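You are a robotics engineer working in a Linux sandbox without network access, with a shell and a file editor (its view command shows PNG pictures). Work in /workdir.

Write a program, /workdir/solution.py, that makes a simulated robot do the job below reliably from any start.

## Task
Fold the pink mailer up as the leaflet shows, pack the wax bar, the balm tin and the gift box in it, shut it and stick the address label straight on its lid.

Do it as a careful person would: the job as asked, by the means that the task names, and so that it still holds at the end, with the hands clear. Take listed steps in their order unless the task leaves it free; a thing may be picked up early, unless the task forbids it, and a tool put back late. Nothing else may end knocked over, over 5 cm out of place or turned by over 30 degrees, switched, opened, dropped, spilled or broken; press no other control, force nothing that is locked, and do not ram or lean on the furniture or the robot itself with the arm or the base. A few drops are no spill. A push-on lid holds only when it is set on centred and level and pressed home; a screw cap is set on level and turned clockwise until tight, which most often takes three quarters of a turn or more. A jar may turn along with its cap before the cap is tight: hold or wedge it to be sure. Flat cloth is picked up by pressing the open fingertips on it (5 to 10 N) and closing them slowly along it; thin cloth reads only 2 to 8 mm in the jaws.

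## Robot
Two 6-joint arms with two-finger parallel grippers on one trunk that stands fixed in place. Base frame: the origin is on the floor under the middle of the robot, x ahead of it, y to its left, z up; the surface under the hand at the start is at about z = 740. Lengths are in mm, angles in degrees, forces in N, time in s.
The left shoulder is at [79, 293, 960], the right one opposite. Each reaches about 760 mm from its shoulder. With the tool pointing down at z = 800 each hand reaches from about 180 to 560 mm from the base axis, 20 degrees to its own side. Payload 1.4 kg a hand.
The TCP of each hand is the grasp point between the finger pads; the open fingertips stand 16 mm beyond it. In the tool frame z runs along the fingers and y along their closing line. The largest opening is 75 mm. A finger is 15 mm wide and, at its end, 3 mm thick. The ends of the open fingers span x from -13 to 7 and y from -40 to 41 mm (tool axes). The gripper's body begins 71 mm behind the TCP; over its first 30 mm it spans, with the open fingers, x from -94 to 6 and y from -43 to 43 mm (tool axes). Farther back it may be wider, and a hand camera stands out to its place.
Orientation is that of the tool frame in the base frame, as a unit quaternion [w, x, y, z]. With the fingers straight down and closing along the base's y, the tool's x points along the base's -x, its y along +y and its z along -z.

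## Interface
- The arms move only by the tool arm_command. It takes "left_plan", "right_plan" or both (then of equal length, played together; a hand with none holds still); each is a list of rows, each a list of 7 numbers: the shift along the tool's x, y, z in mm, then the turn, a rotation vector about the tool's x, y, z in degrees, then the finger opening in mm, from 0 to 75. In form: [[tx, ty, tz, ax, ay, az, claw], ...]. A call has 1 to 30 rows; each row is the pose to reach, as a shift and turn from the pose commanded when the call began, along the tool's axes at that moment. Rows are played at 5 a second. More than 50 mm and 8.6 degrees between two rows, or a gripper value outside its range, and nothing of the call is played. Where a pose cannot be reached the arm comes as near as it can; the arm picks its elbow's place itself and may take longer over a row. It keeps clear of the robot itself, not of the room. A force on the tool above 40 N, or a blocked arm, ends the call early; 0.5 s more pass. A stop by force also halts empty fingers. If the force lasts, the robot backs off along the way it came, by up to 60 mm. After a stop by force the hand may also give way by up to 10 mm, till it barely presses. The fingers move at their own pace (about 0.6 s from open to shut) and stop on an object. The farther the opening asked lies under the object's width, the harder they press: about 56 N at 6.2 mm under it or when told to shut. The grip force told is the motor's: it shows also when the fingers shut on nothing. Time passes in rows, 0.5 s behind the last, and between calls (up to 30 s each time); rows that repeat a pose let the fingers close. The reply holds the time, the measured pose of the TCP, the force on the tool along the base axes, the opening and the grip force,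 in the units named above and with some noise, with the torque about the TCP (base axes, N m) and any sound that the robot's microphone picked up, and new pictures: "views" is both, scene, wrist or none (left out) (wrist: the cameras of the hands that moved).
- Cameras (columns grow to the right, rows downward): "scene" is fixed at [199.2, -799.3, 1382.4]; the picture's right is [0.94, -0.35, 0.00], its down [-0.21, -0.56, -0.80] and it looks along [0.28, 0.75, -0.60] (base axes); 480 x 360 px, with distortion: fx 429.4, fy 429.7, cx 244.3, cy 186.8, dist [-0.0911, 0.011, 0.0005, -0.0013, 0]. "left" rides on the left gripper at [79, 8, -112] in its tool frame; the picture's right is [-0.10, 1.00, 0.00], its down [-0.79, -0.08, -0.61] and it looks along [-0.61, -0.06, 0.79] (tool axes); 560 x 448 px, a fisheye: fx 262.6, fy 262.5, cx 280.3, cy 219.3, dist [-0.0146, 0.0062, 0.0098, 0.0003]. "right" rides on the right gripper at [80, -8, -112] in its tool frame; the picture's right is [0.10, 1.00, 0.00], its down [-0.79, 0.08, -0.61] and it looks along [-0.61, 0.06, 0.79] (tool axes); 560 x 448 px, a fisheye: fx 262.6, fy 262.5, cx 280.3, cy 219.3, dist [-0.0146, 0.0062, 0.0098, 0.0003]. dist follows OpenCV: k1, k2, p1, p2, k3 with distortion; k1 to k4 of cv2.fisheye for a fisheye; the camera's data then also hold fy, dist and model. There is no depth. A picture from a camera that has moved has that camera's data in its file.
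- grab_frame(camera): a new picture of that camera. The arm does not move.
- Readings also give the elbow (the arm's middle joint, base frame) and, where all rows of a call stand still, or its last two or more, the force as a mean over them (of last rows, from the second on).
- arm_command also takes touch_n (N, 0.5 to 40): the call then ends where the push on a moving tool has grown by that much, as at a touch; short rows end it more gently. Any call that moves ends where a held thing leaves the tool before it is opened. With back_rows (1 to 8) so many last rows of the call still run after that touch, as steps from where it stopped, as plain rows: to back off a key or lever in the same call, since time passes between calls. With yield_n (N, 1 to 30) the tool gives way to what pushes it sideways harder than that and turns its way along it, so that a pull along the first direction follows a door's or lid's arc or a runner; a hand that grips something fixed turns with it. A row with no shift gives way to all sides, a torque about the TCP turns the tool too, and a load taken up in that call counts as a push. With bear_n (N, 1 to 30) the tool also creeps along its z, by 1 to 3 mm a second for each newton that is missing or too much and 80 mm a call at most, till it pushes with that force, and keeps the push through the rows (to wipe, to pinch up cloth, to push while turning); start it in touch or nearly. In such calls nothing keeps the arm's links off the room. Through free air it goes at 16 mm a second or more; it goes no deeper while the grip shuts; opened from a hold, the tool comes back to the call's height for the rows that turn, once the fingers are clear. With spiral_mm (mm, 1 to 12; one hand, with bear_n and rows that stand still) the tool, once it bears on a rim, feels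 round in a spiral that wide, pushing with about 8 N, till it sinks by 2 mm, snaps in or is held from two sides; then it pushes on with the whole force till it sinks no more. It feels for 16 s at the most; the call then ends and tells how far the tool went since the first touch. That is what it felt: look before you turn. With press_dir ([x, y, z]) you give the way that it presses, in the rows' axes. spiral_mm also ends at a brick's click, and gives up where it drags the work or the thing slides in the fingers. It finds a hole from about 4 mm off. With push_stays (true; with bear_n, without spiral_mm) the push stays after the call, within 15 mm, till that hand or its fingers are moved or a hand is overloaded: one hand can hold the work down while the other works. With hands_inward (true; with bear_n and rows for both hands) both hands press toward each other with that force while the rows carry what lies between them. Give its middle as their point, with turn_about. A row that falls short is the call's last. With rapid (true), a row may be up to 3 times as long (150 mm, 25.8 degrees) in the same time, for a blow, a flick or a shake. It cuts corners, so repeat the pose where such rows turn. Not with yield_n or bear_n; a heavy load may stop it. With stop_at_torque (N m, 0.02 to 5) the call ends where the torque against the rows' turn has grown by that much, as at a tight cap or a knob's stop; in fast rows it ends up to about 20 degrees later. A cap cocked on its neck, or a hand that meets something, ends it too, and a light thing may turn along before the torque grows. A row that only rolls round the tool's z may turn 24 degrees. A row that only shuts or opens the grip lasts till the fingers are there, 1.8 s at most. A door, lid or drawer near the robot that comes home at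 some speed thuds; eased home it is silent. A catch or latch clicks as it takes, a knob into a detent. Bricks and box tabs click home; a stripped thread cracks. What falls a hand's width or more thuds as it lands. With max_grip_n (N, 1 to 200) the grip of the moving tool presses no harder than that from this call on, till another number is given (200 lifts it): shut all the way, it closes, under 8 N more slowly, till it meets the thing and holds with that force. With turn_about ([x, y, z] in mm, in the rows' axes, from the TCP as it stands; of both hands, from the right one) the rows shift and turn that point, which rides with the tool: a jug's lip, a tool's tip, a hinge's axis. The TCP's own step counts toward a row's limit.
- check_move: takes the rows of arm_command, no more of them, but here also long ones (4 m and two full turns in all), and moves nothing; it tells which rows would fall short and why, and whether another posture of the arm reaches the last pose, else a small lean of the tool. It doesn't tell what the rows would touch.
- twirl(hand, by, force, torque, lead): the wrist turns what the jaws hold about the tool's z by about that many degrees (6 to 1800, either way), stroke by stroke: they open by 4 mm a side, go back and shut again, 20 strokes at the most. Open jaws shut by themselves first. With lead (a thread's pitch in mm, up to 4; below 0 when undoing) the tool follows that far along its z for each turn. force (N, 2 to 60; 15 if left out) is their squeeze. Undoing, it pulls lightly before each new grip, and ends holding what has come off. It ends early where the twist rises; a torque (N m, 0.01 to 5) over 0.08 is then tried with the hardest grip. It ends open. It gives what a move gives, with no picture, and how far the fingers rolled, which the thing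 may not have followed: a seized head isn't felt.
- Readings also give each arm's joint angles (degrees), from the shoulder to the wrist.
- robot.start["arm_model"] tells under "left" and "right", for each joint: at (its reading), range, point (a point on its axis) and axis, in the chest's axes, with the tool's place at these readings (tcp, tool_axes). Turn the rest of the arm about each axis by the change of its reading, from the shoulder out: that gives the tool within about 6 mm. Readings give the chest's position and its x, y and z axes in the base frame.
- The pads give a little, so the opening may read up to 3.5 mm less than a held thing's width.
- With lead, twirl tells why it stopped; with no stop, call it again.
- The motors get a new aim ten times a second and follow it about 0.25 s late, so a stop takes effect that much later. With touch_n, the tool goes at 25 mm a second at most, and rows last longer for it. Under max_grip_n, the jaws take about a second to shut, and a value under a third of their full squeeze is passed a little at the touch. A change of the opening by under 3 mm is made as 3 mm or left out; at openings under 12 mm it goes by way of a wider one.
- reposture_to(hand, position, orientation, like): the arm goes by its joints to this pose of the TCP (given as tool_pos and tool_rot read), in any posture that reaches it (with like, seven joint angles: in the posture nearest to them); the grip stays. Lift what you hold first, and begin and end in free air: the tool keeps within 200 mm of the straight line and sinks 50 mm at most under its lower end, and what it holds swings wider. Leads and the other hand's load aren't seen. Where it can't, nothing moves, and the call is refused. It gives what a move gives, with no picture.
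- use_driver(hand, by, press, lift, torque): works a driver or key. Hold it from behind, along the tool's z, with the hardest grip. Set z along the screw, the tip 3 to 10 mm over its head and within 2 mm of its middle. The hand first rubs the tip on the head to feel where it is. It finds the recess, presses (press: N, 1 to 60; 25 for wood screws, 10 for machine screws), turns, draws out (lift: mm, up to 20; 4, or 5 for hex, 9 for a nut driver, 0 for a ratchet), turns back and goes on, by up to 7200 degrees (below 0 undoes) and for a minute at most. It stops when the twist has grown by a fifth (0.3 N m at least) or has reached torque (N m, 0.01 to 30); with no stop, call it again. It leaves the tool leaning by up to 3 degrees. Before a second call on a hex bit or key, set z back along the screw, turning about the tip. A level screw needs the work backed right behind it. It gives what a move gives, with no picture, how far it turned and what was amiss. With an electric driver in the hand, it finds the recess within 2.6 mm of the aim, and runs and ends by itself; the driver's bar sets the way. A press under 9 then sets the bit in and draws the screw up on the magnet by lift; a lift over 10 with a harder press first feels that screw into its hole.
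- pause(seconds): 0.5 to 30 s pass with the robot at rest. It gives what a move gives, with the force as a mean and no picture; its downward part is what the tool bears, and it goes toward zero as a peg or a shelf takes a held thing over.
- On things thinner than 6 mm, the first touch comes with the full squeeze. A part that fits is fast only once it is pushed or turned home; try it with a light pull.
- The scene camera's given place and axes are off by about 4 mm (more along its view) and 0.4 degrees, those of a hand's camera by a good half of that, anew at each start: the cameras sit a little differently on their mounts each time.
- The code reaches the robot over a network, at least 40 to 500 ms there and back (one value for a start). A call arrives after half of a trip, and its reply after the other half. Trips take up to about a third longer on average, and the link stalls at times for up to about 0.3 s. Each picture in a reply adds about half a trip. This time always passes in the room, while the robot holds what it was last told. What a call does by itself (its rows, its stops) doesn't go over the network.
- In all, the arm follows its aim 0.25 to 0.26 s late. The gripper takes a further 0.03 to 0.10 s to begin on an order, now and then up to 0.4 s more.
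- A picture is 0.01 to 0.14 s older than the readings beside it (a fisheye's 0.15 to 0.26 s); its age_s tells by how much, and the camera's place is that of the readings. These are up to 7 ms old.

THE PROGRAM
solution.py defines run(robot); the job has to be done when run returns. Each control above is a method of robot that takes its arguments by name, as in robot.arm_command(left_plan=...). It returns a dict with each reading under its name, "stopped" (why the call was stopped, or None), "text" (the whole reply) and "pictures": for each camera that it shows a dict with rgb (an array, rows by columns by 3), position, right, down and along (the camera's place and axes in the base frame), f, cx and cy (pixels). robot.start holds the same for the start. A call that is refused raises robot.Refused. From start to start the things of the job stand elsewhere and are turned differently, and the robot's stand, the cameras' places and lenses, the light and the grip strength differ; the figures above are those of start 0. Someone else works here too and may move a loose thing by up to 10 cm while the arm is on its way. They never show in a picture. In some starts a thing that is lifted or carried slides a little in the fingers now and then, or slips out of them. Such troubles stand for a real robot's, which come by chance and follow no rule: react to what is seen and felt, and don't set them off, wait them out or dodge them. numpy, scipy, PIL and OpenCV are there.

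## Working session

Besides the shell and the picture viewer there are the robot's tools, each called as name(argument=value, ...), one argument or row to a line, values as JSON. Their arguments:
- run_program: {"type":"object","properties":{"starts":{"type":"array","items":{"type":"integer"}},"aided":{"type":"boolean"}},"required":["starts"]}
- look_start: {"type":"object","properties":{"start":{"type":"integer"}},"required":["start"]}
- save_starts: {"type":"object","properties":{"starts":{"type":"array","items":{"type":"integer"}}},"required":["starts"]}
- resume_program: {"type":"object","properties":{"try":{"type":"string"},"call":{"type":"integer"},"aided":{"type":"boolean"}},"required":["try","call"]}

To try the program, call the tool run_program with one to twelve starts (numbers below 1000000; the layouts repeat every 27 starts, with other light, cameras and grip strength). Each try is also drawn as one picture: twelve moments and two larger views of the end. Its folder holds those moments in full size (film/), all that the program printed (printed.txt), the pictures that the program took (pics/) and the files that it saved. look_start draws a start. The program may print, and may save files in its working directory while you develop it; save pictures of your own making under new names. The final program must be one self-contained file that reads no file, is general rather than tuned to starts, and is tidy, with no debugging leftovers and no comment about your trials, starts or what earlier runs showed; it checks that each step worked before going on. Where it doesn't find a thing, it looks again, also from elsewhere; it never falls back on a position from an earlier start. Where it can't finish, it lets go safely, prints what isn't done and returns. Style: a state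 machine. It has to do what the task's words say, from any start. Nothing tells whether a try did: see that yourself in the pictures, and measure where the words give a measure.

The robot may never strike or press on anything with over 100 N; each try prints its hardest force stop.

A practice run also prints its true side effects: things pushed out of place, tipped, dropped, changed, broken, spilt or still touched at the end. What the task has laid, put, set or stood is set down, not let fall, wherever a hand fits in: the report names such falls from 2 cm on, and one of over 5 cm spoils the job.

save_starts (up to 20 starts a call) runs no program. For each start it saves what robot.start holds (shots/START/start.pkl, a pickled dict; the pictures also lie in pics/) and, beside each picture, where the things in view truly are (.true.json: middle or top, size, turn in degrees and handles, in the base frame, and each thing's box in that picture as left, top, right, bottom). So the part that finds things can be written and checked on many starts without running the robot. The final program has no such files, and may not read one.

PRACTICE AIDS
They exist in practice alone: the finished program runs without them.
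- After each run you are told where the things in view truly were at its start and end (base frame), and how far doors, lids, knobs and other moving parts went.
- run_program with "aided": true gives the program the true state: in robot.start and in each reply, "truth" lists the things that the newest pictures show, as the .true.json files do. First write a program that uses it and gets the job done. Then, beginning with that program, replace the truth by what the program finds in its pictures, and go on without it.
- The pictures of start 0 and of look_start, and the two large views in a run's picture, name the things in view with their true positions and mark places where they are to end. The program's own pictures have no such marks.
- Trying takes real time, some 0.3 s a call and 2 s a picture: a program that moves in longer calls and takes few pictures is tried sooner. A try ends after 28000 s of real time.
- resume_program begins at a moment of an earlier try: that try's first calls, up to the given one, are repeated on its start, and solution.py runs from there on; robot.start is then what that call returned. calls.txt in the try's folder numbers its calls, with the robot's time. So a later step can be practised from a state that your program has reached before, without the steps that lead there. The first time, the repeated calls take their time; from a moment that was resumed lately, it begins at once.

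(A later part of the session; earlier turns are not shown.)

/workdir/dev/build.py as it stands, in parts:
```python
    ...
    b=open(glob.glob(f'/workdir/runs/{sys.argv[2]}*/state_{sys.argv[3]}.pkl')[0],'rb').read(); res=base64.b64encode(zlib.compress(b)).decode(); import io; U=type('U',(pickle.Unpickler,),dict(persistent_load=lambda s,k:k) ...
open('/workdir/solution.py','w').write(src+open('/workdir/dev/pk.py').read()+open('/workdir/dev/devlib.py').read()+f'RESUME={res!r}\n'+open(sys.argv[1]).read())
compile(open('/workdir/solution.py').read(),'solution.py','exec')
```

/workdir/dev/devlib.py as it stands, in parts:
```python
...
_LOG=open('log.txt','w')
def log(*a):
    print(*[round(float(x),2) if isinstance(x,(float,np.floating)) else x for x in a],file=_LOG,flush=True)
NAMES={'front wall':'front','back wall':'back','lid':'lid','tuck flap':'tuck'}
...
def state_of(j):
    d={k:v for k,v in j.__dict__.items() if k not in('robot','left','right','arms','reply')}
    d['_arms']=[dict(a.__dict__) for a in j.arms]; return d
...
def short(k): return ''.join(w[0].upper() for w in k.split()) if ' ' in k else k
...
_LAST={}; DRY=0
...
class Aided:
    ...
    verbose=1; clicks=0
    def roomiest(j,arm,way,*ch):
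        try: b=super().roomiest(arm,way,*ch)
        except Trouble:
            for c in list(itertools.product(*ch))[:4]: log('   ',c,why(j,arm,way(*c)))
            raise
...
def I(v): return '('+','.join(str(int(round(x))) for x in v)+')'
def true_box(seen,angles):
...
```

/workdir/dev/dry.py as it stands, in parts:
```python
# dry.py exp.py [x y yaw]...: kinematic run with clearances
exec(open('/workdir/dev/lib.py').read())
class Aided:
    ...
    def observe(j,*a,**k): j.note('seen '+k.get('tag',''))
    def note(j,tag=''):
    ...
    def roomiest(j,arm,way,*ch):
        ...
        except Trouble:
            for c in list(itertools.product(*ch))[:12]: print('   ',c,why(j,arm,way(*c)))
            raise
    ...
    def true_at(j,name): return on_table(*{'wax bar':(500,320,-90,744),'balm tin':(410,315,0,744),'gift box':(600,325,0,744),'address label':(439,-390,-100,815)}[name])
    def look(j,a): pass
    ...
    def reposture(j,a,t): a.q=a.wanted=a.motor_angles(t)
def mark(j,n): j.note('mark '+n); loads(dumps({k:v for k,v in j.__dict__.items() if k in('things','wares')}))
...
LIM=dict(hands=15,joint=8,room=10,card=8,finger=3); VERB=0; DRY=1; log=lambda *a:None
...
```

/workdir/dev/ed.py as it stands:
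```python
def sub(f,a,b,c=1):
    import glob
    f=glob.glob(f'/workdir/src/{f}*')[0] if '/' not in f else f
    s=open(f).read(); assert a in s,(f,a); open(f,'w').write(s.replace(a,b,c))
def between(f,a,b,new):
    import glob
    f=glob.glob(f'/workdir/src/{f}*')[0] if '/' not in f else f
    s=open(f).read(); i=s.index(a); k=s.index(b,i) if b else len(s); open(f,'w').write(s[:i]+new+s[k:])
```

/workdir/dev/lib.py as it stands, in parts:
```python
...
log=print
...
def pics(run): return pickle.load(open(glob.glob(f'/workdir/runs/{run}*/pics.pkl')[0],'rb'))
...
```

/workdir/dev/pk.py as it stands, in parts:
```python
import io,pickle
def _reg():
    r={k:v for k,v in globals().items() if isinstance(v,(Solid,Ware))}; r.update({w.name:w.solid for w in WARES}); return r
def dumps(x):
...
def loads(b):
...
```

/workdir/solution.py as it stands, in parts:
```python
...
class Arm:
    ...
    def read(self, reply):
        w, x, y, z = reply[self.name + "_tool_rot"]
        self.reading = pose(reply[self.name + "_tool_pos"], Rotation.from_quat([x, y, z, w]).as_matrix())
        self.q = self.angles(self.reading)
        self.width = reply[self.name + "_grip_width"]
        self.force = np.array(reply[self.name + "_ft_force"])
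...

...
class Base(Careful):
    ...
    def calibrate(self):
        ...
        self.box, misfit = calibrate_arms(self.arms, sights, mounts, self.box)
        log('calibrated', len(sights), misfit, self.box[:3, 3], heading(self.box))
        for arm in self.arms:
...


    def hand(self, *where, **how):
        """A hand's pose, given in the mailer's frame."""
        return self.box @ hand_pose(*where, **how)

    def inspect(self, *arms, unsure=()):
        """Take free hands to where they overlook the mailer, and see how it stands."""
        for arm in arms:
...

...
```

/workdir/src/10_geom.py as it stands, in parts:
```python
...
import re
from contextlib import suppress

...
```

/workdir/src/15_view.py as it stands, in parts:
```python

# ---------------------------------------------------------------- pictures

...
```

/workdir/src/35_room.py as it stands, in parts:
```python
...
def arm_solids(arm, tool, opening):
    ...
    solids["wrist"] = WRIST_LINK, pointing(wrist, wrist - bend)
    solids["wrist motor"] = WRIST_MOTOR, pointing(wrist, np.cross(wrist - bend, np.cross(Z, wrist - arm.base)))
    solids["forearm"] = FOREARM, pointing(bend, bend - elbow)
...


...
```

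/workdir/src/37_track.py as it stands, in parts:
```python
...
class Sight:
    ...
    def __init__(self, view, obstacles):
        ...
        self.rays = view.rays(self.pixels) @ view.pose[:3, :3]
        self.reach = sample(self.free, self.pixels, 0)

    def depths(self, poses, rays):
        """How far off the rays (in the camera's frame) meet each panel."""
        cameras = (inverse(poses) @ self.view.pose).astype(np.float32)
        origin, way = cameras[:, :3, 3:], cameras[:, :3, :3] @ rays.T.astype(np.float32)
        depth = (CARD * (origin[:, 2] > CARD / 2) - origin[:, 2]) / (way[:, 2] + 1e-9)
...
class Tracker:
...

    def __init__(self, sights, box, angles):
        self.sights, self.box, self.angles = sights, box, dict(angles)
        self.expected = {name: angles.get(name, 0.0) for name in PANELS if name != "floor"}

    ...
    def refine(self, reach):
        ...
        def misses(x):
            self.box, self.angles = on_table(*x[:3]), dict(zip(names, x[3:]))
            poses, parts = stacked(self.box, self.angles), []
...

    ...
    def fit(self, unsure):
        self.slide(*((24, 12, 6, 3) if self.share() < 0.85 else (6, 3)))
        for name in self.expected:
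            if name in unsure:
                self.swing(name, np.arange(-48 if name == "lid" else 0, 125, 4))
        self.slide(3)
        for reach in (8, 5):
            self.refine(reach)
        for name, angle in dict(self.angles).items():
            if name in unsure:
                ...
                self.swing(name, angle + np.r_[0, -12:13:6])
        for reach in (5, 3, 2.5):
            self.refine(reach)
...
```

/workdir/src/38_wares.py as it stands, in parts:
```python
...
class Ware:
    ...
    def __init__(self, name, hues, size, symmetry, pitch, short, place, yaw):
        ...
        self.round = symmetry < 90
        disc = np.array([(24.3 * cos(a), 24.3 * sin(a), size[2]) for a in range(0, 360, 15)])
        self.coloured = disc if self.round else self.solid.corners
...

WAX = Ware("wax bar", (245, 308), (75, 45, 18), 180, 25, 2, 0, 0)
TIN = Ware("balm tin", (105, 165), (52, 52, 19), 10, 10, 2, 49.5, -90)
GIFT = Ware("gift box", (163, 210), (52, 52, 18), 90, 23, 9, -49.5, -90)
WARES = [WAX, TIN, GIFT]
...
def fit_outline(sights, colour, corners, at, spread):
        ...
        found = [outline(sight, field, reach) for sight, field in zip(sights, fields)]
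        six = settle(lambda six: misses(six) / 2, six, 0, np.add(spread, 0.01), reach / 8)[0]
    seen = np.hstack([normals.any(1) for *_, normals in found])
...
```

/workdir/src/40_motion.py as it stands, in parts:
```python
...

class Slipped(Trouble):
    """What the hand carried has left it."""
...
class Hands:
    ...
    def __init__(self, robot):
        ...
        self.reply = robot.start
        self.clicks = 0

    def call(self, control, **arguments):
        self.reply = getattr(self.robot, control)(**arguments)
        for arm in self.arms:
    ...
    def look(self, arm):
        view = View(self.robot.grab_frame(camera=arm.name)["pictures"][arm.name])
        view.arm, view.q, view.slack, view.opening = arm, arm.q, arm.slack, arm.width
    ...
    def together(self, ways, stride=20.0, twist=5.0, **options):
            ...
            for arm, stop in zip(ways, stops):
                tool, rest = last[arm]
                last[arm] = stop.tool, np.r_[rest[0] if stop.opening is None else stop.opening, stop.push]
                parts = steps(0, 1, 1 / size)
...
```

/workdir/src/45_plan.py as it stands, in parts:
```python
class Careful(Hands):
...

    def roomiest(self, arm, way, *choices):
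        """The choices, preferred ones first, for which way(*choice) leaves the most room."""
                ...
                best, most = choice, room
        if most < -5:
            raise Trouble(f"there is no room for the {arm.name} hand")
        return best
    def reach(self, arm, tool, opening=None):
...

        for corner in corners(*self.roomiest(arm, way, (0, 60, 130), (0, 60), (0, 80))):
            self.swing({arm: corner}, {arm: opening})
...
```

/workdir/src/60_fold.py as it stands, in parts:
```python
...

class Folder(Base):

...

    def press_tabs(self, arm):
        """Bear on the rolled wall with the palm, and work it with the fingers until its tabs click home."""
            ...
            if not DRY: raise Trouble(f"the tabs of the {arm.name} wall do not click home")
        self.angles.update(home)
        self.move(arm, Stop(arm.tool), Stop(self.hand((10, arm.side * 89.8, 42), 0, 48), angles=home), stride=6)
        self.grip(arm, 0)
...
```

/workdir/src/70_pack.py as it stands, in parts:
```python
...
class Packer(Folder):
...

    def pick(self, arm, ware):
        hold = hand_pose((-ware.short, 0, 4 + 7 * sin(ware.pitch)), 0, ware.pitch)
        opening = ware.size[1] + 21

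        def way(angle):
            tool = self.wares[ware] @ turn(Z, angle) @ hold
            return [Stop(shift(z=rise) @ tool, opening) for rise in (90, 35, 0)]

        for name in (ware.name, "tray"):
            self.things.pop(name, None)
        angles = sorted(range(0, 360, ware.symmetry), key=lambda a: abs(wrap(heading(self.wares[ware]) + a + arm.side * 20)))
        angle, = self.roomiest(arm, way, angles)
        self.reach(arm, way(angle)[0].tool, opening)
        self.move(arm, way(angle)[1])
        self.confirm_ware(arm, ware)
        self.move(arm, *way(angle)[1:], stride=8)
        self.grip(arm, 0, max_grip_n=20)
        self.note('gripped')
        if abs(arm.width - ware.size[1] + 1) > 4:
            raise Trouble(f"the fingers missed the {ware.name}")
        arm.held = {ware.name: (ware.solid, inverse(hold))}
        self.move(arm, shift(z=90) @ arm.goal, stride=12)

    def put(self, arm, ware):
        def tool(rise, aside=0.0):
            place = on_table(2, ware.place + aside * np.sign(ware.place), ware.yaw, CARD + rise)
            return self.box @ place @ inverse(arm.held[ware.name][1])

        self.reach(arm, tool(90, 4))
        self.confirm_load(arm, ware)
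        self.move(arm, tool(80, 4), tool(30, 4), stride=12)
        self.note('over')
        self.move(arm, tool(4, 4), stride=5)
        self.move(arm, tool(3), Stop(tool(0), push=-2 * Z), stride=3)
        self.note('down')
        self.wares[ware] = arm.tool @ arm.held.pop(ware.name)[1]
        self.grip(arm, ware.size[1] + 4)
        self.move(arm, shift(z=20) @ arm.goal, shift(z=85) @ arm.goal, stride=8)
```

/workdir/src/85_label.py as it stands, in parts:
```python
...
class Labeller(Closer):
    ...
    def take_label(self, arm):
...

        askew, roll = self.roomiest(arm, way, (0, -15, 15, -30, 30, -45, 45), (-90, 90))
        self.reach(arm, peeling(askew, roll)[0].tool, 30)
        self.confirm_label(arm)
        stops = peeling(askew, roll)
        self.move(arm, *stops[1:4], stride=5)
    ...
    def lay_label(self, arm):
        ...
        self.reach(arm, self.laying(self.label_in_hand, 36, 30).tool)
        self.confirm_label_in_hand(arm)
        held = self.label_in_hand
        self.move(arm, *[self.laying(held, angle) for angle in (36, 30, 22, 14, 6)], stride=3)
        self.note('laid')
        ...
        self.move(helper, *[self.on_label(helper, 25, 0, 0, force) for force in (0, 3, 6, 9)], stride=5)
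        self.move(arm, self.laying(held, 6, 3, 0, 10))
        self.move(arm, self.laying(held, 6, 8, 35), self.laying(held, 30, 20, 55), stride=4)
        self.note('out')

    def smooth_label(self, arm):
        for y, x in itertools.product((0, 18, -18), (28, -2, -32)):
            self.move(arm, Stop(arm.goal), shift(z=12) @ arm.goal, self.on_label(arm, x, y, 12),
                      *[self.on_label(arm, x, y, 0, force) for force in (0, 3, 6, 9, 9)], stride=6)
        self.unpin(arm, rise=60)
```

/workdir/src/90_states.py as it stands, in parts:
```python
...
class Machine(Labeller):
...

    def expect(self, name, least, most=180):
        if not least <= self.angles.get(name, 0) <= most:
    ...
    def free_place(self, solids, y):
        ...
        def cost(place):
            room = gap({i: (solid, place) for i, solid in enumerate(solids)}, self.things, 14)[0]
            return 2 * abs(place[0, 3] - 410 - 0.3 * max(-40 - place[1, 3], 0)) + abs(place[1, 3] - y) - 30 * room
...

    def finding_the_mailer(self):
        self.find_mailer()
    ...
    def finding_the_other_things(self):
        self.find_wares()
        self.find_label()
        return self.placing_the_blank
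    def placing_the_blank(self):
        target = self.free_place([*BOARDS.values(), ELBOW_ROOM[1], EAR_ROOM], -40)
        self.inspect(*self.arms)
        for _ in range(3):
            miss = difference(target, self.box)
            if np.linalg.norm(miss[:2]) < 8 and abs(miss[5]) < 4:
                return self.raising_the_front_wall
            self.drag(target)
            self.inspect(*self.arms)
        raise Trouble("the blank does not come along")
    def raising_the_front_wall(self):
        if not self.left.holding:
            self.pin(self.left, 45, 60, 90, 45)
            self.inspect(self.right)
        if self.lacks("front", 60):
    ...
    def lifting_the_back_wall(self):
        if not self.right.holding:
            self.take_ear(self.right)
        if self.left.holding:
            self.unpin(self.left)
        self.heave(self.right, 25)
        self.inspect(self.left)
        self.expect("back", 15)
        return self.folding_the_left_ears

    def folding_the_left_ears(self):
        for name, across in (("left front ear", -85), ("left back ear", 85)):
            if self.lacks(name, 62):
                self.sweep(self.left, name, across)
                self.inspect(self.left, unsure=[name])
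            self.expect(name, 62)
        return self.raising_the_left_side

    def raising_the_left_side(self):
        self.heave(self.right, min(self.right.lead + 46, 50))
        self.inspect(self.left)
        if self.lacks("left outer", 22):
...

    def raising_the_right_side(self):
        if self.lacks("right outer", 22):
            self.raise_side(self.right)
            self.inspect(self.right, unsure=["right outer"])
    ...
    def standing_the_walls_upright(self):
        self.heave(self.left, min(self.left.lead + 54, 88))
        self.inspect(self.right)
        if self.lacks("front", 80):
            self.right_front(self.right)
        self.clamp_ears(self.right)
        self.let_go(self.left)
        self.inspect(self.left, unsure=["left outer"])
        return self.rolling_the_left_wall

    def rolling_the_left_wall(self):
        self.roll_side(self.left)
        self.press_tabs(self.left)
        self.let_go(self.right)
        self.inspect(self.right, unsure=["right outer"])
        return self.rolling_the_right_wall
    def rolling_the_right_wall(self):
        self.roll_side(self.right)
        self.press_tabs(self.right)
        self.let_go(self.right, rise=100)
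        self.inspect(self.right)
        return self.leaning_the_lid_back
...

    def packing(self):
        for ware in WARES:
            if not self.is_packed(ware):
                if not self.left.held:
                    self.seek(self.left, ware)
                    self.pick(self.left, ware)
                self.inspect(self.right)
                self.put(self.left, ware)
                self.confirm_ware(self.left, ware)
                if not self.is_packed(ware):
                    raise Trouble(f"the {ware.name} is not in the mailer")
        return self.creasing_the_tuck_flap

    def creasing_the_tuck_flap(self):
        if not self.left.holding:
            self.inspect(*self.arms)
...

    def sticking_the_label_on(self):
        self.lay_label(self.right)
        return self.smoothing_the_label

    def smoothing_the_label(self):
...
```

View /workdir/v/a.png

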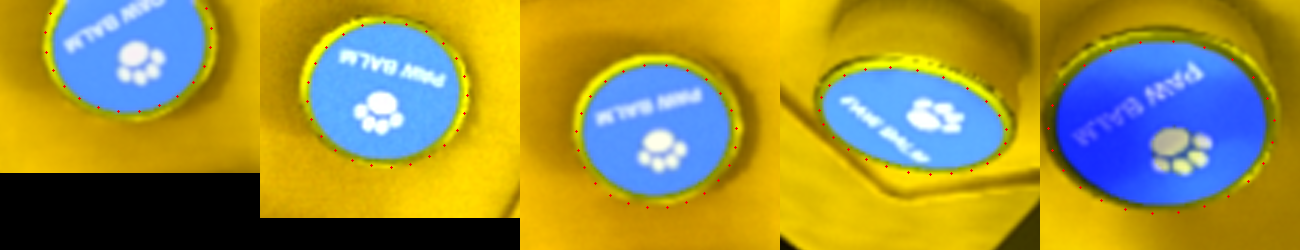

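```bash
cd /workdir && cat > src/50_job.py <<'E'


# ---------------------------------------------------------------- finding things

CALIBRATION_POSES = [       # place over the blank, yaw, pitch and lean, for the left hand
    (-40, 130, 130, -30, 0, 0), (-80, 20, 110, 15, 20, -20), (-30, -20, 70, -45, 5, 10),
    (60, 30, 120, -110, 25, 20), (130, 90, 80, -130, 0, 25), (40, 60, 60, -60, 35, -5),
    (-100, 60, 70, -20, -10, -10), (10, 150, 70, -85, 15, 0)]


class Finder(Careful):

    def __init__(self, robot):
        super().__init__(robot)
        self.locked = set()     # the folds that can no longer move
        self.wares = {}         # the wares' poses
        self.packed = set()
        self.label = None       # the label's pose on the feeder
        self.label_in_hand = None

    def hand(self, *where, **how):
        """A hand's pose, given in the mailer's frame."""
        return self.box @ hand_pose(*where, **how)

    def lookout(self, arm):
        return self.reachable(arm, self.hand((-25, arm.side * 150, 175), -arm.side * 65, 45))

    def find_mailer(self):
        for x, y, yaw in ((310, 170, -35), (420, 260, -10), (330, 300, 25)):
            for arm in sorted(self.arms, key=lambda arm: arm.side * arm.reading[1, 3]):
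                self.reposture(arm, self.reachable(arm, hand_pose((x, arm.side * y, 950), arm.side * yaw, 5)))
            scene = View(self.robot.grab_frame(camera="scene")["pictures"]["scene"])
            self.box, share = find_blank([scene, *map(self.look, self.arms)])
            log('blank', self.box[:3, 3], heading(self.box), share)
            if share > 0.5:
                return
        raise Trouble("the flat mailer is not to be seen")

    def calibrate(self):
        """Learn where the hands truly are, from how their cameras see the blank."""
        views = {arm: [] for arm in self.arms}
        for arm, other in (self.arms, self.arms[::-1]):
            for i, (x, y, z, yaw, pitch, lean) in enumerate(CALIBRATION_POSES):
                tool = hand_pose(self.box[:3, 3] + (x, arm.side * y, z), arm.side * yaw, pitch, arm.side * lean)
                aside = hand_pose((330, other.side * 400, 930), other.side * 10, 10)
                self.swing({arm: self.reachable(arm, tool), other: aside}, {arm: 0 if i % 3 == 2 else 75})
                views[arm].append(self.look(arm))
            self.move(arm, shift(z=70) @ arm.goal)
        self.swing({arm: self.lookout(arm) for arm in self.arms})
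        mounts, fits = {}, []
        for arm, seen in views.items():
            seen.append(self.look(arm))
            fits += [(view, *fit) for view in seen if (fit := camera_over_blank(view, self.box))]
            arm.mount = arm.mount @ nudge(np.mean([difference(arm.mount, view.told_mount) for view in seen], 0))
            mounts[arm] = mount_from_fingers(arm, seen)
        self.box, misfit = calibrate_arms(self.arms, fits, mounts, self.box)
        places = [Tracker([self.sight(arm)], self.box, {}, PANELS).fit(()).box for arm in self.arms]
        log('calibrated', len(fits), misfit, self.box[:3, 3], heading(self.box), difference(*places))
        if len(fits) < 14 or misfit > 1.8 or np.abs(difference(*places)).max() > 6:
            for arm in self.arms:
                arm.errors = Arm.ERROR_MEAN
            raise Trouble("the pictures of the blank do not agree")

    def sight(self, viewer):
        """A new picture from a hand's camera, with all that may hide something in it."""
        solids = [at for arm in self.arms for name, at in arm_solids(arm, arm.tool, arm.width).items()
                  if arm is not viewer or name not in ("camera", "wrist", "wrist motor", *arm.held)]
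        return Sight(self.look(viewer), solids)

    def track(self, unsure=()):
        """See where the mailer stands and how it is folded; the unsure folds may be at any angle."""
        sights = [self.sight(arm) for arm in self.arms if np.linalg.norm((arm.tool - self.box)[:2, 3]) < 260]
        for sight in sights:
            sight.disregard([(CONTENTS, self.box)] * bool(self.packed)
                            + [(solid, arm.tool @ at) for arm in self.arms for solid, at in arm.held.values()])
        fit = Tracker(sights, self.box, self.angles, self.locked).fit(unsure)
        self.tracked(fit)
        if fit.share() < 0.75:
            raise Trouble("the mailer does not look as it should")
        self.box, self.angles = fit.box, fit.angles

    def inspect(self, *arms, unsure=()):
        """Take free hands to where they overlook the mailer, and see how it stands."""
        for _ in range(2):
            before = self.box
            for arm in arms:
                if np.abs(difference(arm.goal, self.lookout(arm))).max() > 15:
                    self.reach(arm, self.lookout(arm), 75)
            self.track(unsure)
            if np.abs(difference(before, self.box)).max() < 25:
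                return

    def survey(self, arm, *places):
        """Sights of the table round the places, one after the other."""
        for x, y in places:
            tool = hand_pose((np.clip(x - 40, 280, 480), np.clip(y, -480, 480), TABLE_Z + 190), 0, 10)
            with suppress(NoRoom):
                self.reach(arm, self.reachable(arm, tool), 75)
                yield self.sight(arm)

    def beside_mailer(self, side):
        return [self.box[:2, 3] + (x, side * y) for x, y in ((70, 340), (-50, 300), (160, 380), (40, 470), (-60, 170), (120, 190))]

    def locate(self, sights, ware):
        """Note where a ware lies, if the sights show it."""
        at, match = find_ware(sights, ware)
        if match < 0.45:
            return False
        at, share = fit_outline(sights, ware.colour, ware.coloured, at @ shift(z=-ware.size[2]),
                                (20, 20, 0.5, 0, 0, 0 if ware.round else 15))
        self.located(ware, at, match, share)
        if share < 0.4:
            return False
        self.wares[ware], self.things[ware.name] = at, (ware.solid, at)
        return True

    def find_wares(self, wares, *likely):
        for sight in self.survey(self.left, *likely, *self.beside_mailer(1)):
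            wares = [ware for ware in wares if not self.locate([sight], ware)]
            if not wares:
                return
        raise Trouble(f"the {wares[0].name} is not to be seen")

    def locate_label(self, sight, near):
        """Note where the label lies on the feeder, if the sight shows it near a pose."""
        at, share = fit_outline([sight], paper, LABEL_CORNERS, near, (20, 20, 0.5, 0, 0, 15))
        self.located(None, at, 0, share)
        if share > 0.4:
            self.label = on_table(*at[:2, 3], heading(at), FEEDER_Z)
            self.things.update(feeder=(FEEDER, self.label), label=(LABEL, self.label))
        return share > 0.4

    def find_label(self):
        likely = [] if self.label is None else [self.label[:2, 3] + (40, 0)]
        for sight in self.survey(self.right, *likely, *self.beside_mailer(-1)):
            near, match = find_feeder([sight])
            if match > 1.15 and self.locate_label(sight, near):
                return
        raise Trouble("the label is not to be seen on its feeder")
E
python3 - <<'E'
import sys; sys.path.insert(0,'/workdir/dev')
from ed import *
sub('60',"class Folder(Base)","class Folder(Finder)")
sub('38',"24.3 * cos(a), 24.3 * sin(a)","22.5 * cos(a), 22.5 * sin(a)")
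sub('38',"(105, 165)","(100, 160)"); sub('38',"(163, 210)","(156, 210)"); sub('38',"(245, 308)","(245, 310)")
sub('38',"np.add(spread, 0.01), reach / 8)","np.add(spread, 0.01), 0.4 + reach / 8)")
sub('40',"class Slipped(",'class NoRoom(Trouble):\n    """There is no clear way for a hand."""\n\n\nclass Slipped(')
sub('45',"""    def roomiest(self, arm, way, *choices):""","""    def roomiest(self, arm, way, *choices, least=-5.0):""")
sub('45',"""        if most < -5:
            raise Trouble(""","""        if most < least:
            raise NoRoom(""")
sub('45',"""        for corner in corners(*self.roomiest(arm, way, (0, 60, 130), (0, 60), (0, 80))):""","""        least = min(self.leeway(arm, [Stop(arm.goal, opening)]), 0) - 5
        for corner in corners(*self.roomiest(arm, way, (0, 60, 130), (0, 60), (0, 80), least=least)):""")
sub('37',"""        self.reach = sample(self.free, self.pixels, 0)
""","""        self.reach = sample(self.free, self.pixels, 0)

    def disregard(self, solids):
        self.free = np.minimum(self.free, nearness(self.view, solids))
        self.reach = sample(self.free, self.pixels, 0)
""")
sub('37',"def __init__(self, sights, box, angles):","def __init__(self, sights, box, angles, locked):")
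sub('37','if name != "floor"}','if name not in ("floor", *locked)}')
sub('37',"self.box, self.angles = on_table(*x[:3]), dict(zip(names, x[3:]))","self.box = on_table(*x[:3])\n            self.angles.update(zip(names, x[3:]))")
between('37',"        for name, angle in dict(self.angles).items():","        for reach in (5, 3, 2.5)",'''        for name in self.expected:
            angle = self.angles[name]
            if name in unsure:
                self.swing(name, np.r_[angle, -48 if name == "lid" else 0:125:4])
            elif abs(angle) > 3:
                self.swing(name, angle + np.r_[0, -12:13:6])
''')
between('70',"    def pick(","",'''    def pick(self, arm, ware):
        hold = hand_pose((-ware.short, 0, 4 + 7 * sin(ware.pitch)), 0, ware.pitch)

        def way(spare, angle):
            tool = self.wares[ware] @ turn(Z, angle) @ hold
            return [Stop(shift(z=rise) @ tool, ware.size[1] + spare) for rise in (90, 35, 0)]

        self.things.pop("tray", None)
        del self.things[ware.name]
        yaw = heading(self.wares[ware])
        angles = sorted(range(0, 360, ware.symmetry), key=lambda angle: abs(wrap(yaw + angle + arm.side * 20)))
        spare, angle = self.roomiest(arm, way, (21, 10), angles)
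        above, hover, grasp = way(spare, angle)
        self.reach(arm, above.tool, above.opening)
        self.move(arm, hover)
        if not self.locate([self.sight(arm)], ware):
            raise Trouble(f"the {ware.name} has gone")
        angle += ware.symmetry * round(wrap(yaw - heading(self.wares[ware])) / ware.symmetry)
        if np.abs(difference(grasp.tool, way(spare, angle)[2].tool)).max() > 20:
            raise Trouble(f"the {ware.name} has been moved")
        self.move(arm, *way(spare, angle)[1:], stride=8)
        self.grip(arm, 0, max_grip_n=20)
        self.note('gripped')
        if abs(arm.width - ware.size[1] + 1) > 4:
            raise Trouble(f"the fingers missed the {ware.name}")
        arm.held = {ware.name: (self.things.pop(ware.name)[0], inverse(hold))}
        self.move(arm, shift(z=90) @ arm.goal, stride=12)

    def check_load(self, arm, ware):
        """Make sure that the ware is still between the fingers, and see how far it has slid."""
        if arm.width < ware.size[1] - 10:
            raise Slipped(f"the {ware.name} has slipped out")
        held = arm.held[ware.name][1]
        at, share = fit_outline([self.sight(arm)], ware.colour, ware.coloured, arm.tool @ held, (5, 1, 2, 0, 4, 0))
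        self.located(ware, at, difference(arm.tool @ held, at), share)
        if share > 0.3:
            arm.held[ware.name] = ware.solid, held @ pose(difference(arm.tool @ held, at)[:3] * (1, 0, 1))

    def put(self, arm, ware):
        def tool(rise, aside=0.0):
            place = on_table(3, ware.place + aside * np.sign(ware.place), ware.yaw, CARD + rise)
            return self.box @ place @ inverse(arm.held[ware.name][1])

        self.reach(arm, tool(90, 4))
        self.track()
        self.check_load(arm, ware)
        self.move(arm, tool(80, 4), tool(30, 4), stride=12)
        self.note('over')
        self.move(arm, tool(4, 4), stride=5)
        self.move(arm, tool(3), Stop(tool(0), push=-2 * Z), stride=3)
        self.note('down')
        self.wares[ware] = arm.tool @ arm.held.pop(ware.name)[1]
        self.grip(arm, ware.size[1] + 4)
        self.move(arm, shift(z=20) @ arm.goal, shift(z=85) @ arm.goal, stride=8)

    def count_contents(self, arm):
        """Look into the mailer, and note which wares lie in it clear of the lid's flaps."""
        self.reach(arm, self.hand((0, -arm.side * 35, 125), -arm.side * 90, 18), 75)
        sights, self.packed = [self.sight(arm)], set()
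        for ware in WARES:
            if self.locate(sights, ware):
                x, y, _ = apply(inverse(self.box) @ self.wares[ware], ware.coloured).T
                if x.min() > -46 and x.max() < 60 and np.abs(y).max() < 81:
                    self.packed.add(ware)
                    del self.things[ware.name]
''')
sub('85',"""        self.confirm_label(arm)
""","""        if not self.locate_label(self.sight(arm), self.label):
            raise Trouble("the label has been moved")
        del self.things["label"]
""")
sub('85',"""        askew, roll = self.roomiest(""","""        del self.things["label"]
        askew, roll = self.roomiest(""")
sub('85',"""        self.confirm_label_in_hand(arm)
        held = self.label_in_hand
""","""        self.track()
        expected = arm.tool @ self.label_in_hand @ turn(Y, 6, -15 * X)
        at, share = fit_outline([self.sight(helper)], paper, LABEL_CORNERS, expected, (8, 8, 1, 1, 3, 8))
        self.located(None, at, difference(expected, at), share)
        if share < 0.3:
            raise Slipped("the label is not in the hand")
        x, y, *_, yaw = difference(expected, at)
        held = self.label_in_hand @ on_table(x, y, yaw, 0)
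""")
sub('85',"""        self.move(arm, self.laying(held, 6, 3, 0, 10))
""","""        self.label_in_hand = None
        self.move(arm, self.laying(held, 6, 3, 0, 10))
""")
open('/workdir/src/85_label.py','a').write('''
    def label_on_lid(self):
        """The label's offset from its place on the lid, or None where it is not seen there."""
        place = self.box @ LABEL_PLACE
        at, share = fit_outline([*map(self.sight, self.arms)], paper, LABEL_CORNERS, place, (15, 15, 1, 0, 0, 15))
        self.located(None, at, difference(place, at), share)
        return difference(place, at) if share > 0.3 else None
''')
between('90',"    def expect(","    def expect(",'''    def work(self):
        state, failures = self.finding_the_mailer, Counter()
        while state:
            try:
                state = state()
                self.reached(state)
            except (Trouble, self.robot.Refused) as trouble:
                if state != self.making_room:
                    self.interrupted = state
                if isinstance(trouble, Slipped):
                    self.left.held, self.label_in_hand = {}, None
                step = self.interrupted.__name__.replace("_", " ")
                print(f"Trouble while {step}: {trouble}.")
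                failures[step] += 1
                state = self.making_room if failures[step] < self.TRIES else self.giving_up

    def back_off(self, arm):
        """Ease off, open the fingers and draw a hand out of the mailer."""
        arm.holding = False
        if apply(arm.tool, TIP)[2] < TABLE_Z + 165 or arm.width < 70:
            self.let_go(arm, np.clip(arm.width + 12, 36, 75))
            self.move(arm, self.reachable(arm, shift(z=40) @ arm.goal))

    def making_room(self):
        idle = [arm for arm in self.arms if not (arm.holding and arm.width > 0.8) and not arm.held
                and not (arm is self.right and self.label_in_hand is not None)]
        for arm in idle:
            self.back_off(arm)
        if self.interrupted != self.finding_the_mailer:
            self.inspect(*idle, unsure=self.touched)
        return self.interrupted

    def giving_up(self):
        print(f"Not done: {self.interrupted.__name__.replace('_', ' ')}, and the steps after it.")
        for arm in self.arms:
            with suppress(Trouble, self.robot.Refused):
                for _, held in arm.held.values():
                    self.move(arm, shift(z=TRAY_Z - (arm.tool @ held)[2, 3]) @ arm.goal, stride=6)
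            with suppress(Trouble, self.robot.Refused):
                if arm is self.left or self.label_in_hand is None:
                    self.back_off(arm)
        return None

''')
sub('10',"from contextlib","from collections import Counter\nfrom contextlib")
sub('40',"        self.clicks = 0\n\n    def call","        self.clicks = 0\n        self.touched = set()    # the folds that the fingers have worked on since the last look\n\n    def call")
sub('40',"""                tool, rest = last[arm]
""","""                self.touched.update(stop.angles)
                tool, rest = last[arm]
""")
sub('50',"self.box, self.angles = fit.box, fit.angles\n","self.box, self.angles, self.touched = fit.box, fit.angles, set()\n")
sub('90',"""        self.find_wares()
""","""        self.find_wares(WARES)
        x, y = self.wares[GIFT][:2, 3] - self.wares[TIN][:2, 3]
        self.things["tray"] = TRAY, on_table(*self.wares[WAX][:2, 3], atan2(y, x))
""")
sub('90',"self.things, 14)[0]","self.things, 18)[0]")
sub('90',"""        self.clamp_ears(self.right)
        self.let_go(self.left)
        self.inspect(self.left, unsure=["left outer"])
        return self.rolling_the_left_wall

    def rolling_the_left_wall(self):
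        self.roll_side(self.left)
        self.press_tabs(self.left)
        self.let_go(self.right)
""","""        if not self.right.holding:
            self.clamp_ears(self.right)
        self.centre_mailer([block((-70, 70), (-235, 235), (50, 110))])
        self.let_go(self.left)
        self.inspect(self.left, unsure=["back", "left outer"])
        return self.rolling_the_left_wall

    def rolling_the_left_wall(self):
        if not self.left.holding:
            if self.lacks("back", 80) or self.lacks("front", 84):
                self.let_go(self.right)
                self.inspect(*self.arms)
                return self.changing_hands
            self.roll_side(self.left)
            self.press_tabs(self.left)
        if self.right.holding:
            self.let_go(self.right)
""")
sub('90',"""        self.roll_side(self.right)
        self.press_tabs(self.right)
        self.let_go(self.right, rise=100)
""","""        if "right inner" not in self.locked:
            self.roll_side(self.right)
            self.press_tabs(self.right)
        if self.right.holding:
            self.centre_mailer([block((-70, 100), (-200, 200), (50, 110))])
            self.let_go(self.right, rise=100)
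        self.lock("front", "back")
""")
sub('90',"""        self.heave(self.left, min(self.left.lead + 54, 88))
        self.inspect(self.right)
        if self.lacks("front", 80):
            self.right_front(self.right)
        if not self.right.holding:
""","""        self.keep_ear(self.left)
        if not self.right.holding:
            self.heave(self.left, min(self.left.lead + 54, 88))
            self.inspect(self.right)
            if self.lacks("front", 80):
                self.right_front(self.right)
""")
sub('90',"    def finding_the_mailer(",'''    def centre_mailer(self, solids):
        target = self.free_place(solids, -10)
        if np.abs(difference(self.box, target)[:2]).max() > 12:
            self.carry(target)

    def keep_ear(self, arm):
        if not arm.holding:
            self.take_ear(arm)

    def finding_the_mailer(''')
sub('90',"""        if not self.right.holding:
            self.take_ear(self.right)
""","        self.keep_ear(self.right)\n")
sub('90',"""        if not self.left.holding:
            self.take_ear(self.left)
""","        self.keep_ear(self.left)\n")
sub('90',"    def folding_the_left_ears(self):\n","    def folding_the_left_ears(self):\n        if not self.right.holding:\n            return self.lifting_the_back_wall\n")
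sub('90',"    def raising_the_left_side(self):\n","    def raising_the_left_side(self):\n        self.keep_ear(self.right)\n")
sub('90',"    def raising_the_right_side(self):\n","    def raising_the_right_side(self):\n        self.keep_ear(self.left)\n")
between('90',"    def packing(","    def creasing_",'''    def packing(self):
        if self.left.held:
            ware = next(ware for ware in WARES if ware.name in self.left.held)
        else:
            ware = next(ware for ware in WARES if ware not in self.packed)
            self.find_wares([ware], self.wares[ware][:2, 3])
            self.pick(self.left, ware)
        self.inspect(self.right)
        self.put(self.left, ware)
        self.count_contents(self.left)
        if ware not in self.packed:
            raise Trouble(f"the {ware.name} does not lie in its place")
        return self.packing if len(self.packed) < len(WARES) else self.creasing_the_tuck_flap

''')
sub('90',"""        self.inspect(*self.arms)
        return None""","""        self.inspect(*self.arms)
        offset = self.label_on_lid()
        if offset is None:
            raise Trouble("the label is not on the lid")
        if abs(offset[5]) > 8:
            print(f"Not done: the label sticks {abs(offset[5]):.0f} degrees askew.")
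        return None""")
sub('90',"    def sticking_the_label_on(self):\n","    def sticking_the_label_on(self):\n        if self.label_in_hand is None:\n            return self.taking_the_label if self.label_on_lid() is None else self.smoothing_the_label\n")
sub('60',"        self.angles.update(home)\n","        self.lock(*home, arm.name + \" front ear\", arm.name + \" back ear\")\n")
sub('60',"    def press_tabs(","""    def lock(self, *names):
        self.locked.update(names)
        self.angles.update(dict.fromkeys(names, 90))

    def press_tabs(""")
sub('85',"""    def smooth_label(self, arm):
""","""    def smooth_label(self, arm):
        if arm.opening > 0:
            self.reach(arm, self.on_label(arm, 25, 0, 30).tool, 0)
""")
E
cat > exp/full.py <<'E'
class Job(Aided,Machine):
    TRIES=3
    def reached(j,state):
        j.state=state and state.__name__; mark(j,str(j.state)+(str(len(j.packed)) if j.state=='packing' else ''))
    def tracked(j,fit):
        r=j.robot; seen={}; fresh=set(); an=dict(fit.angles); e=''
        for p in r.pics[-len(fit.sights):]:
            seen.update({k:t for n,t in p['truth'].items() for k in [NAMES.get(n[12:])] if k in p['fresh']}); fresh|=set(p['fresh'])
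        an.update({k:r.ang[k] for k in fresh})
        if len(seen)>2:
            B=true_box(seen,an)
            if not hasattr(j,'gauge'): j.gauge=j.box@inverse(B)
            e=difference(j.gauge@B,fit.box)[[0,1,5]]
        last=_LAST.setdefault('fit',{})
        ks=[k for k in PANELS if k in an and (abs(fit.angles.get(k,0)-an[k])>4 and k not in j.locked or abs(fit.angles.get(k,0)-last.get(k,0))>4)]; last.update({k:fit.angles.get(k,0) for k in ks})
        log(f'[{r.n}] seen',I([*fit.box[:2,3],heading(fit.box)]),e,f'sh{fit.share():.2f}',' '.join(f'{short(k)}={fit.angles.get(k,0):.0f}'+(f'/{an[k]:.0f}' if k in fresh else '') for k in ks))
    def located(j,w,at,m,share):
        t=j.robot.truth.get(w.name if w else 'address label'); e=''
        if t and hasattr(j,'gauge'): e=np.r_[apply(at,(0,0,w.size[2]/2 if w else 0))-apply(j.gauge,t['centre']),wrap(heading(at)-heading(j.gauge)-t['yaw'],90)*(not(w and w.round))],t['tilt']
        log('    at',w.name[:4] if w else 'label',I(apply(inverse(j.box),at[:3,3])),m,share,*e)
def print(*a,p=print): log('!!',*a); p(*a)
def experiment(j):
    if getattr(j,'state',None):
        first=getattr(j,j.state); j.__class__=type('J',(Job,),dict(finding_the_mailer=lambda s:first))
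    j.work()
E
cat > exp/dryfull.py <<'E'
class Job(Aided,Machine):
    TRIES=1; robot=type('R',(),dict(Refused=KeyboardInterrupt))
    def reached(j,state): mark(j,state.__name__ if state else 'end'); state and state.__name__[:9] in('raising_t','rolling_t','leaning_t') and j.B!=j.box[1,3] and (print('   box',j.box[:2,3]),setattr(j,'B',j.box[1,3]))
    def track(j,unsure=()): j.observe()
    def sight(j,a): return None
    def located(*a): pass
    def finding_the_mailer(j): return j.finding_the_other_things
    def locate(j,s,w):
        at=j.wares.setdefault(w,j.true_at(w.name)); j.things[w.name]=w.solid,at; return True
    def grip(j,arm,opening,**k):
        super().grip(arm,opening,**k)
        if k.get('max_grip_n')==20: arm.width=48
    def check_load(j,a,w): pass
def fit_outline(s,c,k,at,sp): return at,1
def experiment(j):
    global find_feeder; find_feeder=lambda s:(j.true_at('address label')@turn(Z,90),2)
    j.__dict__.update(locked=set(),wares={},packed=set(),label=None,label_in_hand=None,touched=set(),B=0); j.work()
LIM.update(hands=8,joint=4,room=4,card=0,finger=-99)
E
python3 dev/dry.py exp/dryfull.py 0 17 8 5 | cut -c1-150 | grep -v "^gripped\|^down\|^over"
```

```text
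multiprocessing.pool.RemoteTraceback: 
"""
Traceback (most recent call last):
  File "/workdir/dev/dry.py", line 64, in one
    try: experiment(j); j.note('end')
         ~~~~~~~~~~^^^
  File "<string>", line 17, in experiment
  File "<string>", line 1975, in work
  File "<string>", line 2044, in finding_the_other_things
  File "<string>", line 1329, in find_wares
  File "<string>", line 1309, in survey
  File "<string>", line 1202, in reach
TypeError: Aided.roomiest() got an unexpected keyword argument 'least'
"""

The above exception was the direct cause of the following exception:

Traceback (most recent call last):
  File "/workdir/dev/dry.py", line 69, in <module>
    with mp.get_context('fork').Pool() as p: print(''.join(p.map(one,[int(x) for x in sys.argv[2:]] or [13])))
                                                           ~~~~~^^^^^^^^^^^^^^^^^^^^^^^^^^^^^^^^^^^^^^^^^^^^
TypeError: Aided.roomiest() got an unexpected keyword argument 'least'
```

```bash
cd /workdir && sed -i 's/def roomiest(j,arm,way,\*ch):/def roomiest(j,arm,way,*ch,**kw):/; s/super().roomiest(arm,way,\*ch)/super().roomiest(arm,way,*ch,**kw)/' dev/dry.py dev/devlib.py && sed -i 's/\[:12\]: print/[:3]: print/' dev/dry.py && sed -i 's/\[:4\]: log/[:2]: log/' dev/devlib.py && cat > dev/d.sh <<'E'
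#!/bin/bash
cd /workdir; python3 dev/dry.py exp/dryfull.py "$@" 2>&1 | cut -c1-140 | grep -v "^gripped\|^down\|^over\|nix/store\|~~\|\^^\|\[\]$"
E
chmod +x dev/d.sh; dev/d.sh 0 17 8 5
```

```text
===== 0
   box [425. -88.]
   box [395. -28.]
carried          card -8 knuckles/lid/r/2
   box [410. -10.]
12               card -1 plate/left top/l/0
12               card -1 plate/right top/r/0
    take_label (15, 90) [(9, 'joint', 5, 8)]
===== 17
   box [395.  44.]
carried          card -2 camera/front/r/2
   box [410.  92.]
   box [410.  62.]
12               card -1 plate/left top/l/0
12               card -1 plate/right top/r/0
   box [410.  38.]
    reach (0, 0, 0) [(3, 'plate', 'o finger -1', 9)]
seen             hands 5 plate/tip -1/5
===== 8
   box [410. -22.]
   box [410.  56.]
carried          card -7 plate/right inner/r/2
   box [410. -10.]
12               card -1 plate/left top/l/0
12               card -1 plate/right top/r/0
    take_label (15, 90) [(9, 'joint', 5, 8)]
===== 5
   box [ 425. -106.]
   box [410. -76.]
carried          card -8 plate/left inner/l/2
   box [410. -10.]
12               card -1 plate/left top/l/0
12               card -1 plate/right top/r/0
    pick (21, 180) [(6, 'joint', 3, 0)]
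    reach (0, 0, 0) [(6, 'joint', 3, 8)]
    take_label (15, 90) [(9, 'joint', 5, 8)]
```

```bash
cd /workdir && python3 - <<'E'
import sys; sys.path.insert(0,'/workdir/dev')
from ed import *
sub('90',"""        self.inspect(*self.arms)
        offset =""","""        self.inspect(self.right, self.left)
        offset =""")
E
python3 dev/build.py exp/full.py && cat > dev/mock.py <<'E'
# a perfect arm with recorded pictures: shakes out slips of the pen
import runpy,pickle,numpy as np,os,sys
from scipy.spatial.transform import Rotation as R
os.chdir('/tmp'); g=runpy.run_path('/workdir/solution.py'); P=pickle.load(open('/workdir/runs/053_start5/pics.pkl','rb'))
class Robot:
    class Refused(Exception): pass
    start=pickle.load(open('/workdir/shots/5/start.pkl','rb')); r=dict(start,text='',stopped=None,pictures={})
    Q={c:[p for p in P[:16]+P[20:22]*2+P[18:] if p['cam']==c] for c in('left','right')}
    def reposture_to(s,hand,position,orientation,like): s.r.update({hand+'_tool_pos':position,hand+'_tool_rot':orientation}); return dict(s.r)
    def arm_command(s,**k): return dict(s.r)
    pause=arm_command
    def grab_frame(s,camera):
        if camera=='scene': return dict(s.r,pictures={'scene':s.start['pictures']['scene']})
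        p=s.Q[camera].pop(0)
        for a in g['loads'](p['state'])['_arms']: s.r.update({a['name']+'_tool_pos':a['reading'][:3,3],a['name']+'_tool_rot':np.roll(R.from_matrix(a['reading'][:3,:3]).as_quat(),1),a['name']+'_grip_width':a['width']})
        return dict(s.r,pictures={camera:p['pic']},truth=list(p['truth'].values()))
g['run'](Robot())
E
python3 dev/mock.py; head -c 1200 /tmp/log.txt; tail -n 4 /tmp/log.txt | cut -c1-150
```

```text
Traceback (most recent call last):
  File "/workdir/solution.py", line 2317, in run
    try: experiment(j)
         ~~~~~~~~~~^^^
  File "/workdir/solution.py", line 2409, in experiment
    j.work()
    ~~~~~~^^
  File "/workdir/solution.py", line 1975, in work
    state = state()
  File "/workdir/solution.py", line 2039, in finding_the_mailer
    self.find_mailer()
    ~~~~~~~~~~~~~~~~^^
  File "/workdir/solution.py", line 1242, in find_mailer
    self.reposture(arm, self.reachable(arm, hand_pose((x, arm.side * y, 950), arm.side * yaw, 5)))
    ~~~~~~~~~~~~~~^^^^^^^^^^^^^^^^^^^^^^^^^^^^^^^^^^^^^^^^^^^^^^^^^^^^^^^^^^^^^^^^^^^^^^^^^^^^^^^^
  File "/workdir/solution.py", line 1035, in reposture
    self.set_aim(arm, arm.chain(arm.wanted)[0])
    ~~~~~~~~~~~~^^^^^^^^^^^^^^^^^^^^^^^^^^^^^^^
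  File "/workdir/solution.py", line 1030, in set_aim
    self.call("reposture_to", hand=arm.name, position=aim[:3, 3].tolist(),
    ~~~~~~~~~^^^^^^^^^^^^^^^^^^^^^^^^^^^^^^^^^^^^^^^^^^^^^^^^^^^^^^^^^^^^^
  File "/workdir/solution.py", line 1013, in call
    self.reply = getattr(self.robot, control)(**arguments)
                 ~~~~~~~~~~~~~~~~~~~~~~~~~~~~^^^^^^^^^^^^^
  File "/workdir/solution.py", line 2289, in f
    if not l.startswith(('clock','left_','right_','chest','taken')) and 'joints allow' not in l: log('  !',s.n,l)
                                                                                                 ~~~^^^^^^^^^^^^^
  File "/workdir/solution.py", line 2267, in log
    print(*[round(float(x),2) if isinstance(x,(float,np.floating)) else x for x in a],file=_LOG,flush=True)
    ~~~~~^^^^^^^^^^^^^^^^^^^^^^^^^^^^^^^^^^^^^^^^^^^^^^^^^^^^^^^^^^^^^^^^^^^^^^^^^^^^^^^^^^^^^^^^^^^^^^^^^^
TypeError: print() got an unexpected keyword argument 'file'

During handling of the above exception, another exception occurred:

Traceback (most recent call last):
  File "/workdir/dev/mock.py", line 17, in <module>
    g['run'](Robot())
    ~~~~~~~~^^^^^^^^^
  File "/workdir/solution.py", line 2318, in run
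    except Exception: log("".join(l for l in traceback.format_exc().splitlines(True) if "~~" not in l and "^^" not in l)); print("CRASH")
                      ~~~^^^^^^^^^^^^^^^^^^^^^^^^^^^^^^^^^^^^^^^^^^^^^^^^^^^^^^^^^^^^^^^^^^^^^^^^^^^^^^^^^^^^^^^^^^^^^^^^
  File "/workdir/solution.py", line 2267, in log
    print(*[round(float(x),2) if isinstance(x,(float,np.floating)) else x for x in a],file=_LOG,flush=True)
    ~~~~~^^^^^^^^^^^^^^^^^^^^^^^^^^^^^^^^^^^^^^^^^^^^^^^^^^^^^^^^^^^^^^^^^^^^^^^^^^^^^^^^^^^^^^^^^^^^^^^^^^
TypeError: print() got an unexpected keyword argument 'file'
```

```bash
cd /workdir && python3 - <<'E'
import sys; sys.path.insert(0,'/workdir/dev')
from ed import *
sub('/workdir/dev/devlib.py',"def log(*a):\n","def log(*a,print=print):\n")
sub('/workdir/dev/devlib.py',"if not l.startswith(('clock'","if l and not l.startswith(('clock'")
sub('/workdir/dev/devlib.py','log("".join(l for l in traceback.format_exc().splitlines(True) if "~~" not in l and "^^" not in l))','log("".join([l for l in traceback.format_exc().splitlines(True) if "~~" not in l and "^^" not in l][-5:]))')
sub('/workdir/exp/full.py',"log('!!',*a); p(*a)","log('!!',*a)")
E
python3 dev/build.py exp/full.py; python3 dev/mock.py 2>&1 | tail -n 3; head -c 1000 /tmp/log.txt; tail -n 4 /tmp/log.txt | cut -c1-150
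```

```text
    P(f).dump(x); return f.getvalue()
    ~~~~~~~~~^^^
_pickle.PicklingError: Can't pickle <class '<run_path>.Job'>: import of module '<run_path>' failed
blank [ 434. -128.  740.] -21.0 0.96
calibrated 1 0.16 [ 410.5 -165.8  740. ] -28.7 [10.  20.8  0.   0.   0.   3.5]
!! Trouble while finding the mailer: the pictures of the blank do not agree.
  File "/workdir/solution.py", line 2299, in mark
    open(f'state_{name}.pkl','wb').write(dumps((j.robot.n,state_of(j),j.robot.truth,j.robot.ang))); log('== mark',name,j.robot.n,'t',j.reply.get('clock'))
  File "/workdir/solution.py", line 2257, in dumps
    P(f).dump(x); return f.getvalue()
_pickle.PicklingError: Can't pickle <class '<run_path>.Job'>: import of module '<run_path>' failed

!! CRASH
    P(f).dump(x); return f.getvalue()
_pickle.PicklingError: Can't pickle <class '<run_path>.Job'>: import of module '<run_path>' failed

!! CRASH
```

```bash
cd /workdir && sed -i "s/'robot','left','right','arms','reply'/'robot','left','right','arms','reply','interrupted'/" dev/devlib.py && sed -i "s/P\[:16\]/P[:18]/; s/^g\['run'\]/g['Arm'].FLEX=np.zeros(6); g['run']/" dev/mock.py; python3 dev/build.py exp/full.py; python3 dev/mock.py 2>&1 | tail -n 3; head -c 1100 /tmp/log.txt; tail -n 7 /tmp/log.txt | cut -c1-150; head -1 runs/053_start5/log.txt
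```

```text
blank [ 434. -128.  740.] -21.0 0.96
calibrated 0 0.08 [ 434. -128.  740.] -21.0 [ 3.9 10.7  0.   0.   0.  12.4]
!! Trouble while finding the mailer: the pictures of the blank do not agree.
== mark finding_the_mailer 57 t 0.0
blank [170.  72. 740.] 144.0 0.49
blank [ 434. -132.  740.] -18.0 0.34
blank [ 434. -132.  740.] -18.0 0.51
calibrated 0 0.17 [ 434. -132.  740.] -18.0 [ -6.1 129.9   0.    0.    0.  -14.4]
!! Trouble while finding the mailer: the pictures of the blank do not agree.
== mark finding_the_mailer 132 t 0.0
blank [ 430. -132.  740.] -18.0 0.83
  File "/workdir/solution.py", line 2285, in f
    try: r=getattr(s.r,n)(**kw)
  File "/workdir/dev/mock.py", line 14, in grab_frame
    p=s.Q[camera].pop(0)
IndexError: pop from empty list

!! CRASH
== mark end 149 t 0.0
real 5.04 cpu 6.82 pics 58
  File "/workdir/dev/mock.py", line 14, in grab_frame
    p=s.Q[camera].pop(0)
IndexError: pop from empty list

!! CRASH
== mark end 149 t 0.0
real 5.04 cpu 6.82 pics 58
blank [ 430. -130.  740.] -21.0 0.95
```

```bash
cd /workdir && python3 - <<'E'
import sys; sys.path.insert(0,'/workdir/dev')
from ed import *
sub('40','View(self.robot.grab_frame(camera=arm.name)["pictures"][arm.name])','View(self.call("grab_frame", camera=arm.name)["pictures"][arm.name])')
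E
python3 dev/build.py exp/full.py; python3 dev/mock.py 2>&1 | tail -n 3; head -c 1000 /tmp/log.txt; tail -n 7 /tmp/log.txt | cut -c1-150;  python3 - <<'E'
import sys; sys.path.insert(0,'/workdir/dev')
from ed import *
sub('40','View(self.call("grab_frame", camera=arm.name)["pictures"][arm.name])','View(self.robot.grab_frame(camera=arm.name)["pictures"][arm.name])')
E
python3 dev/build.py exp/full.py
```

```text
blank [ 430. -132.  740.] -21.0 0.96
calibrated 18 1.05 [ 425.7 -120.7  740. ] -18.24 [-2.2  3.6  0.   0.   0.   0.3]
== mark finding_the_other_things 52 t 0.0
    at wax  (-11,347,4) 0.88 0.71
    at balm (-101,360,4) 0.88 1.0
    at gift (76,336,4) 0.85 0.76
    at label (155,-310,75) 0 1.0
== mark placing_the_blank 58 t 0.0
  File "/workdir/solution.py", line 802, in share
    votes = np.hstack([sight.covered(stacked(self.box, self.angles)) for sight in self.sights])
    return _nx.concatenate(arrs, 1, dtype=dtype, casting=casting)
ValueError: need at least one array to concatenate

!! CRASH
== mark end 62 t 0.0
real 4.91 cpu 6.76 pics 25
    return _nx.concatenate(arrs, 1, dtype=dtype, casting=casting)
ValueError: need at least one array to concatenate

!! CRASH
== mark end 62 t 0.0
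real 4.91 cpu 6.76 pics 25
```

```bash
cd /workdir && sed -i 's/np.abs(difference(\*places)).max() > 6/np.abs(difference(*places)).max() > 8/' src/50_job.py && python3 dev/build.py exp/full.py && printf 'runs\nshots\npics\nv\n' > .gitignore && git add -A >/dev/null 2>&1 && git commit -qm wip 2>&1 | tail -1
```

```text
(no output)
```

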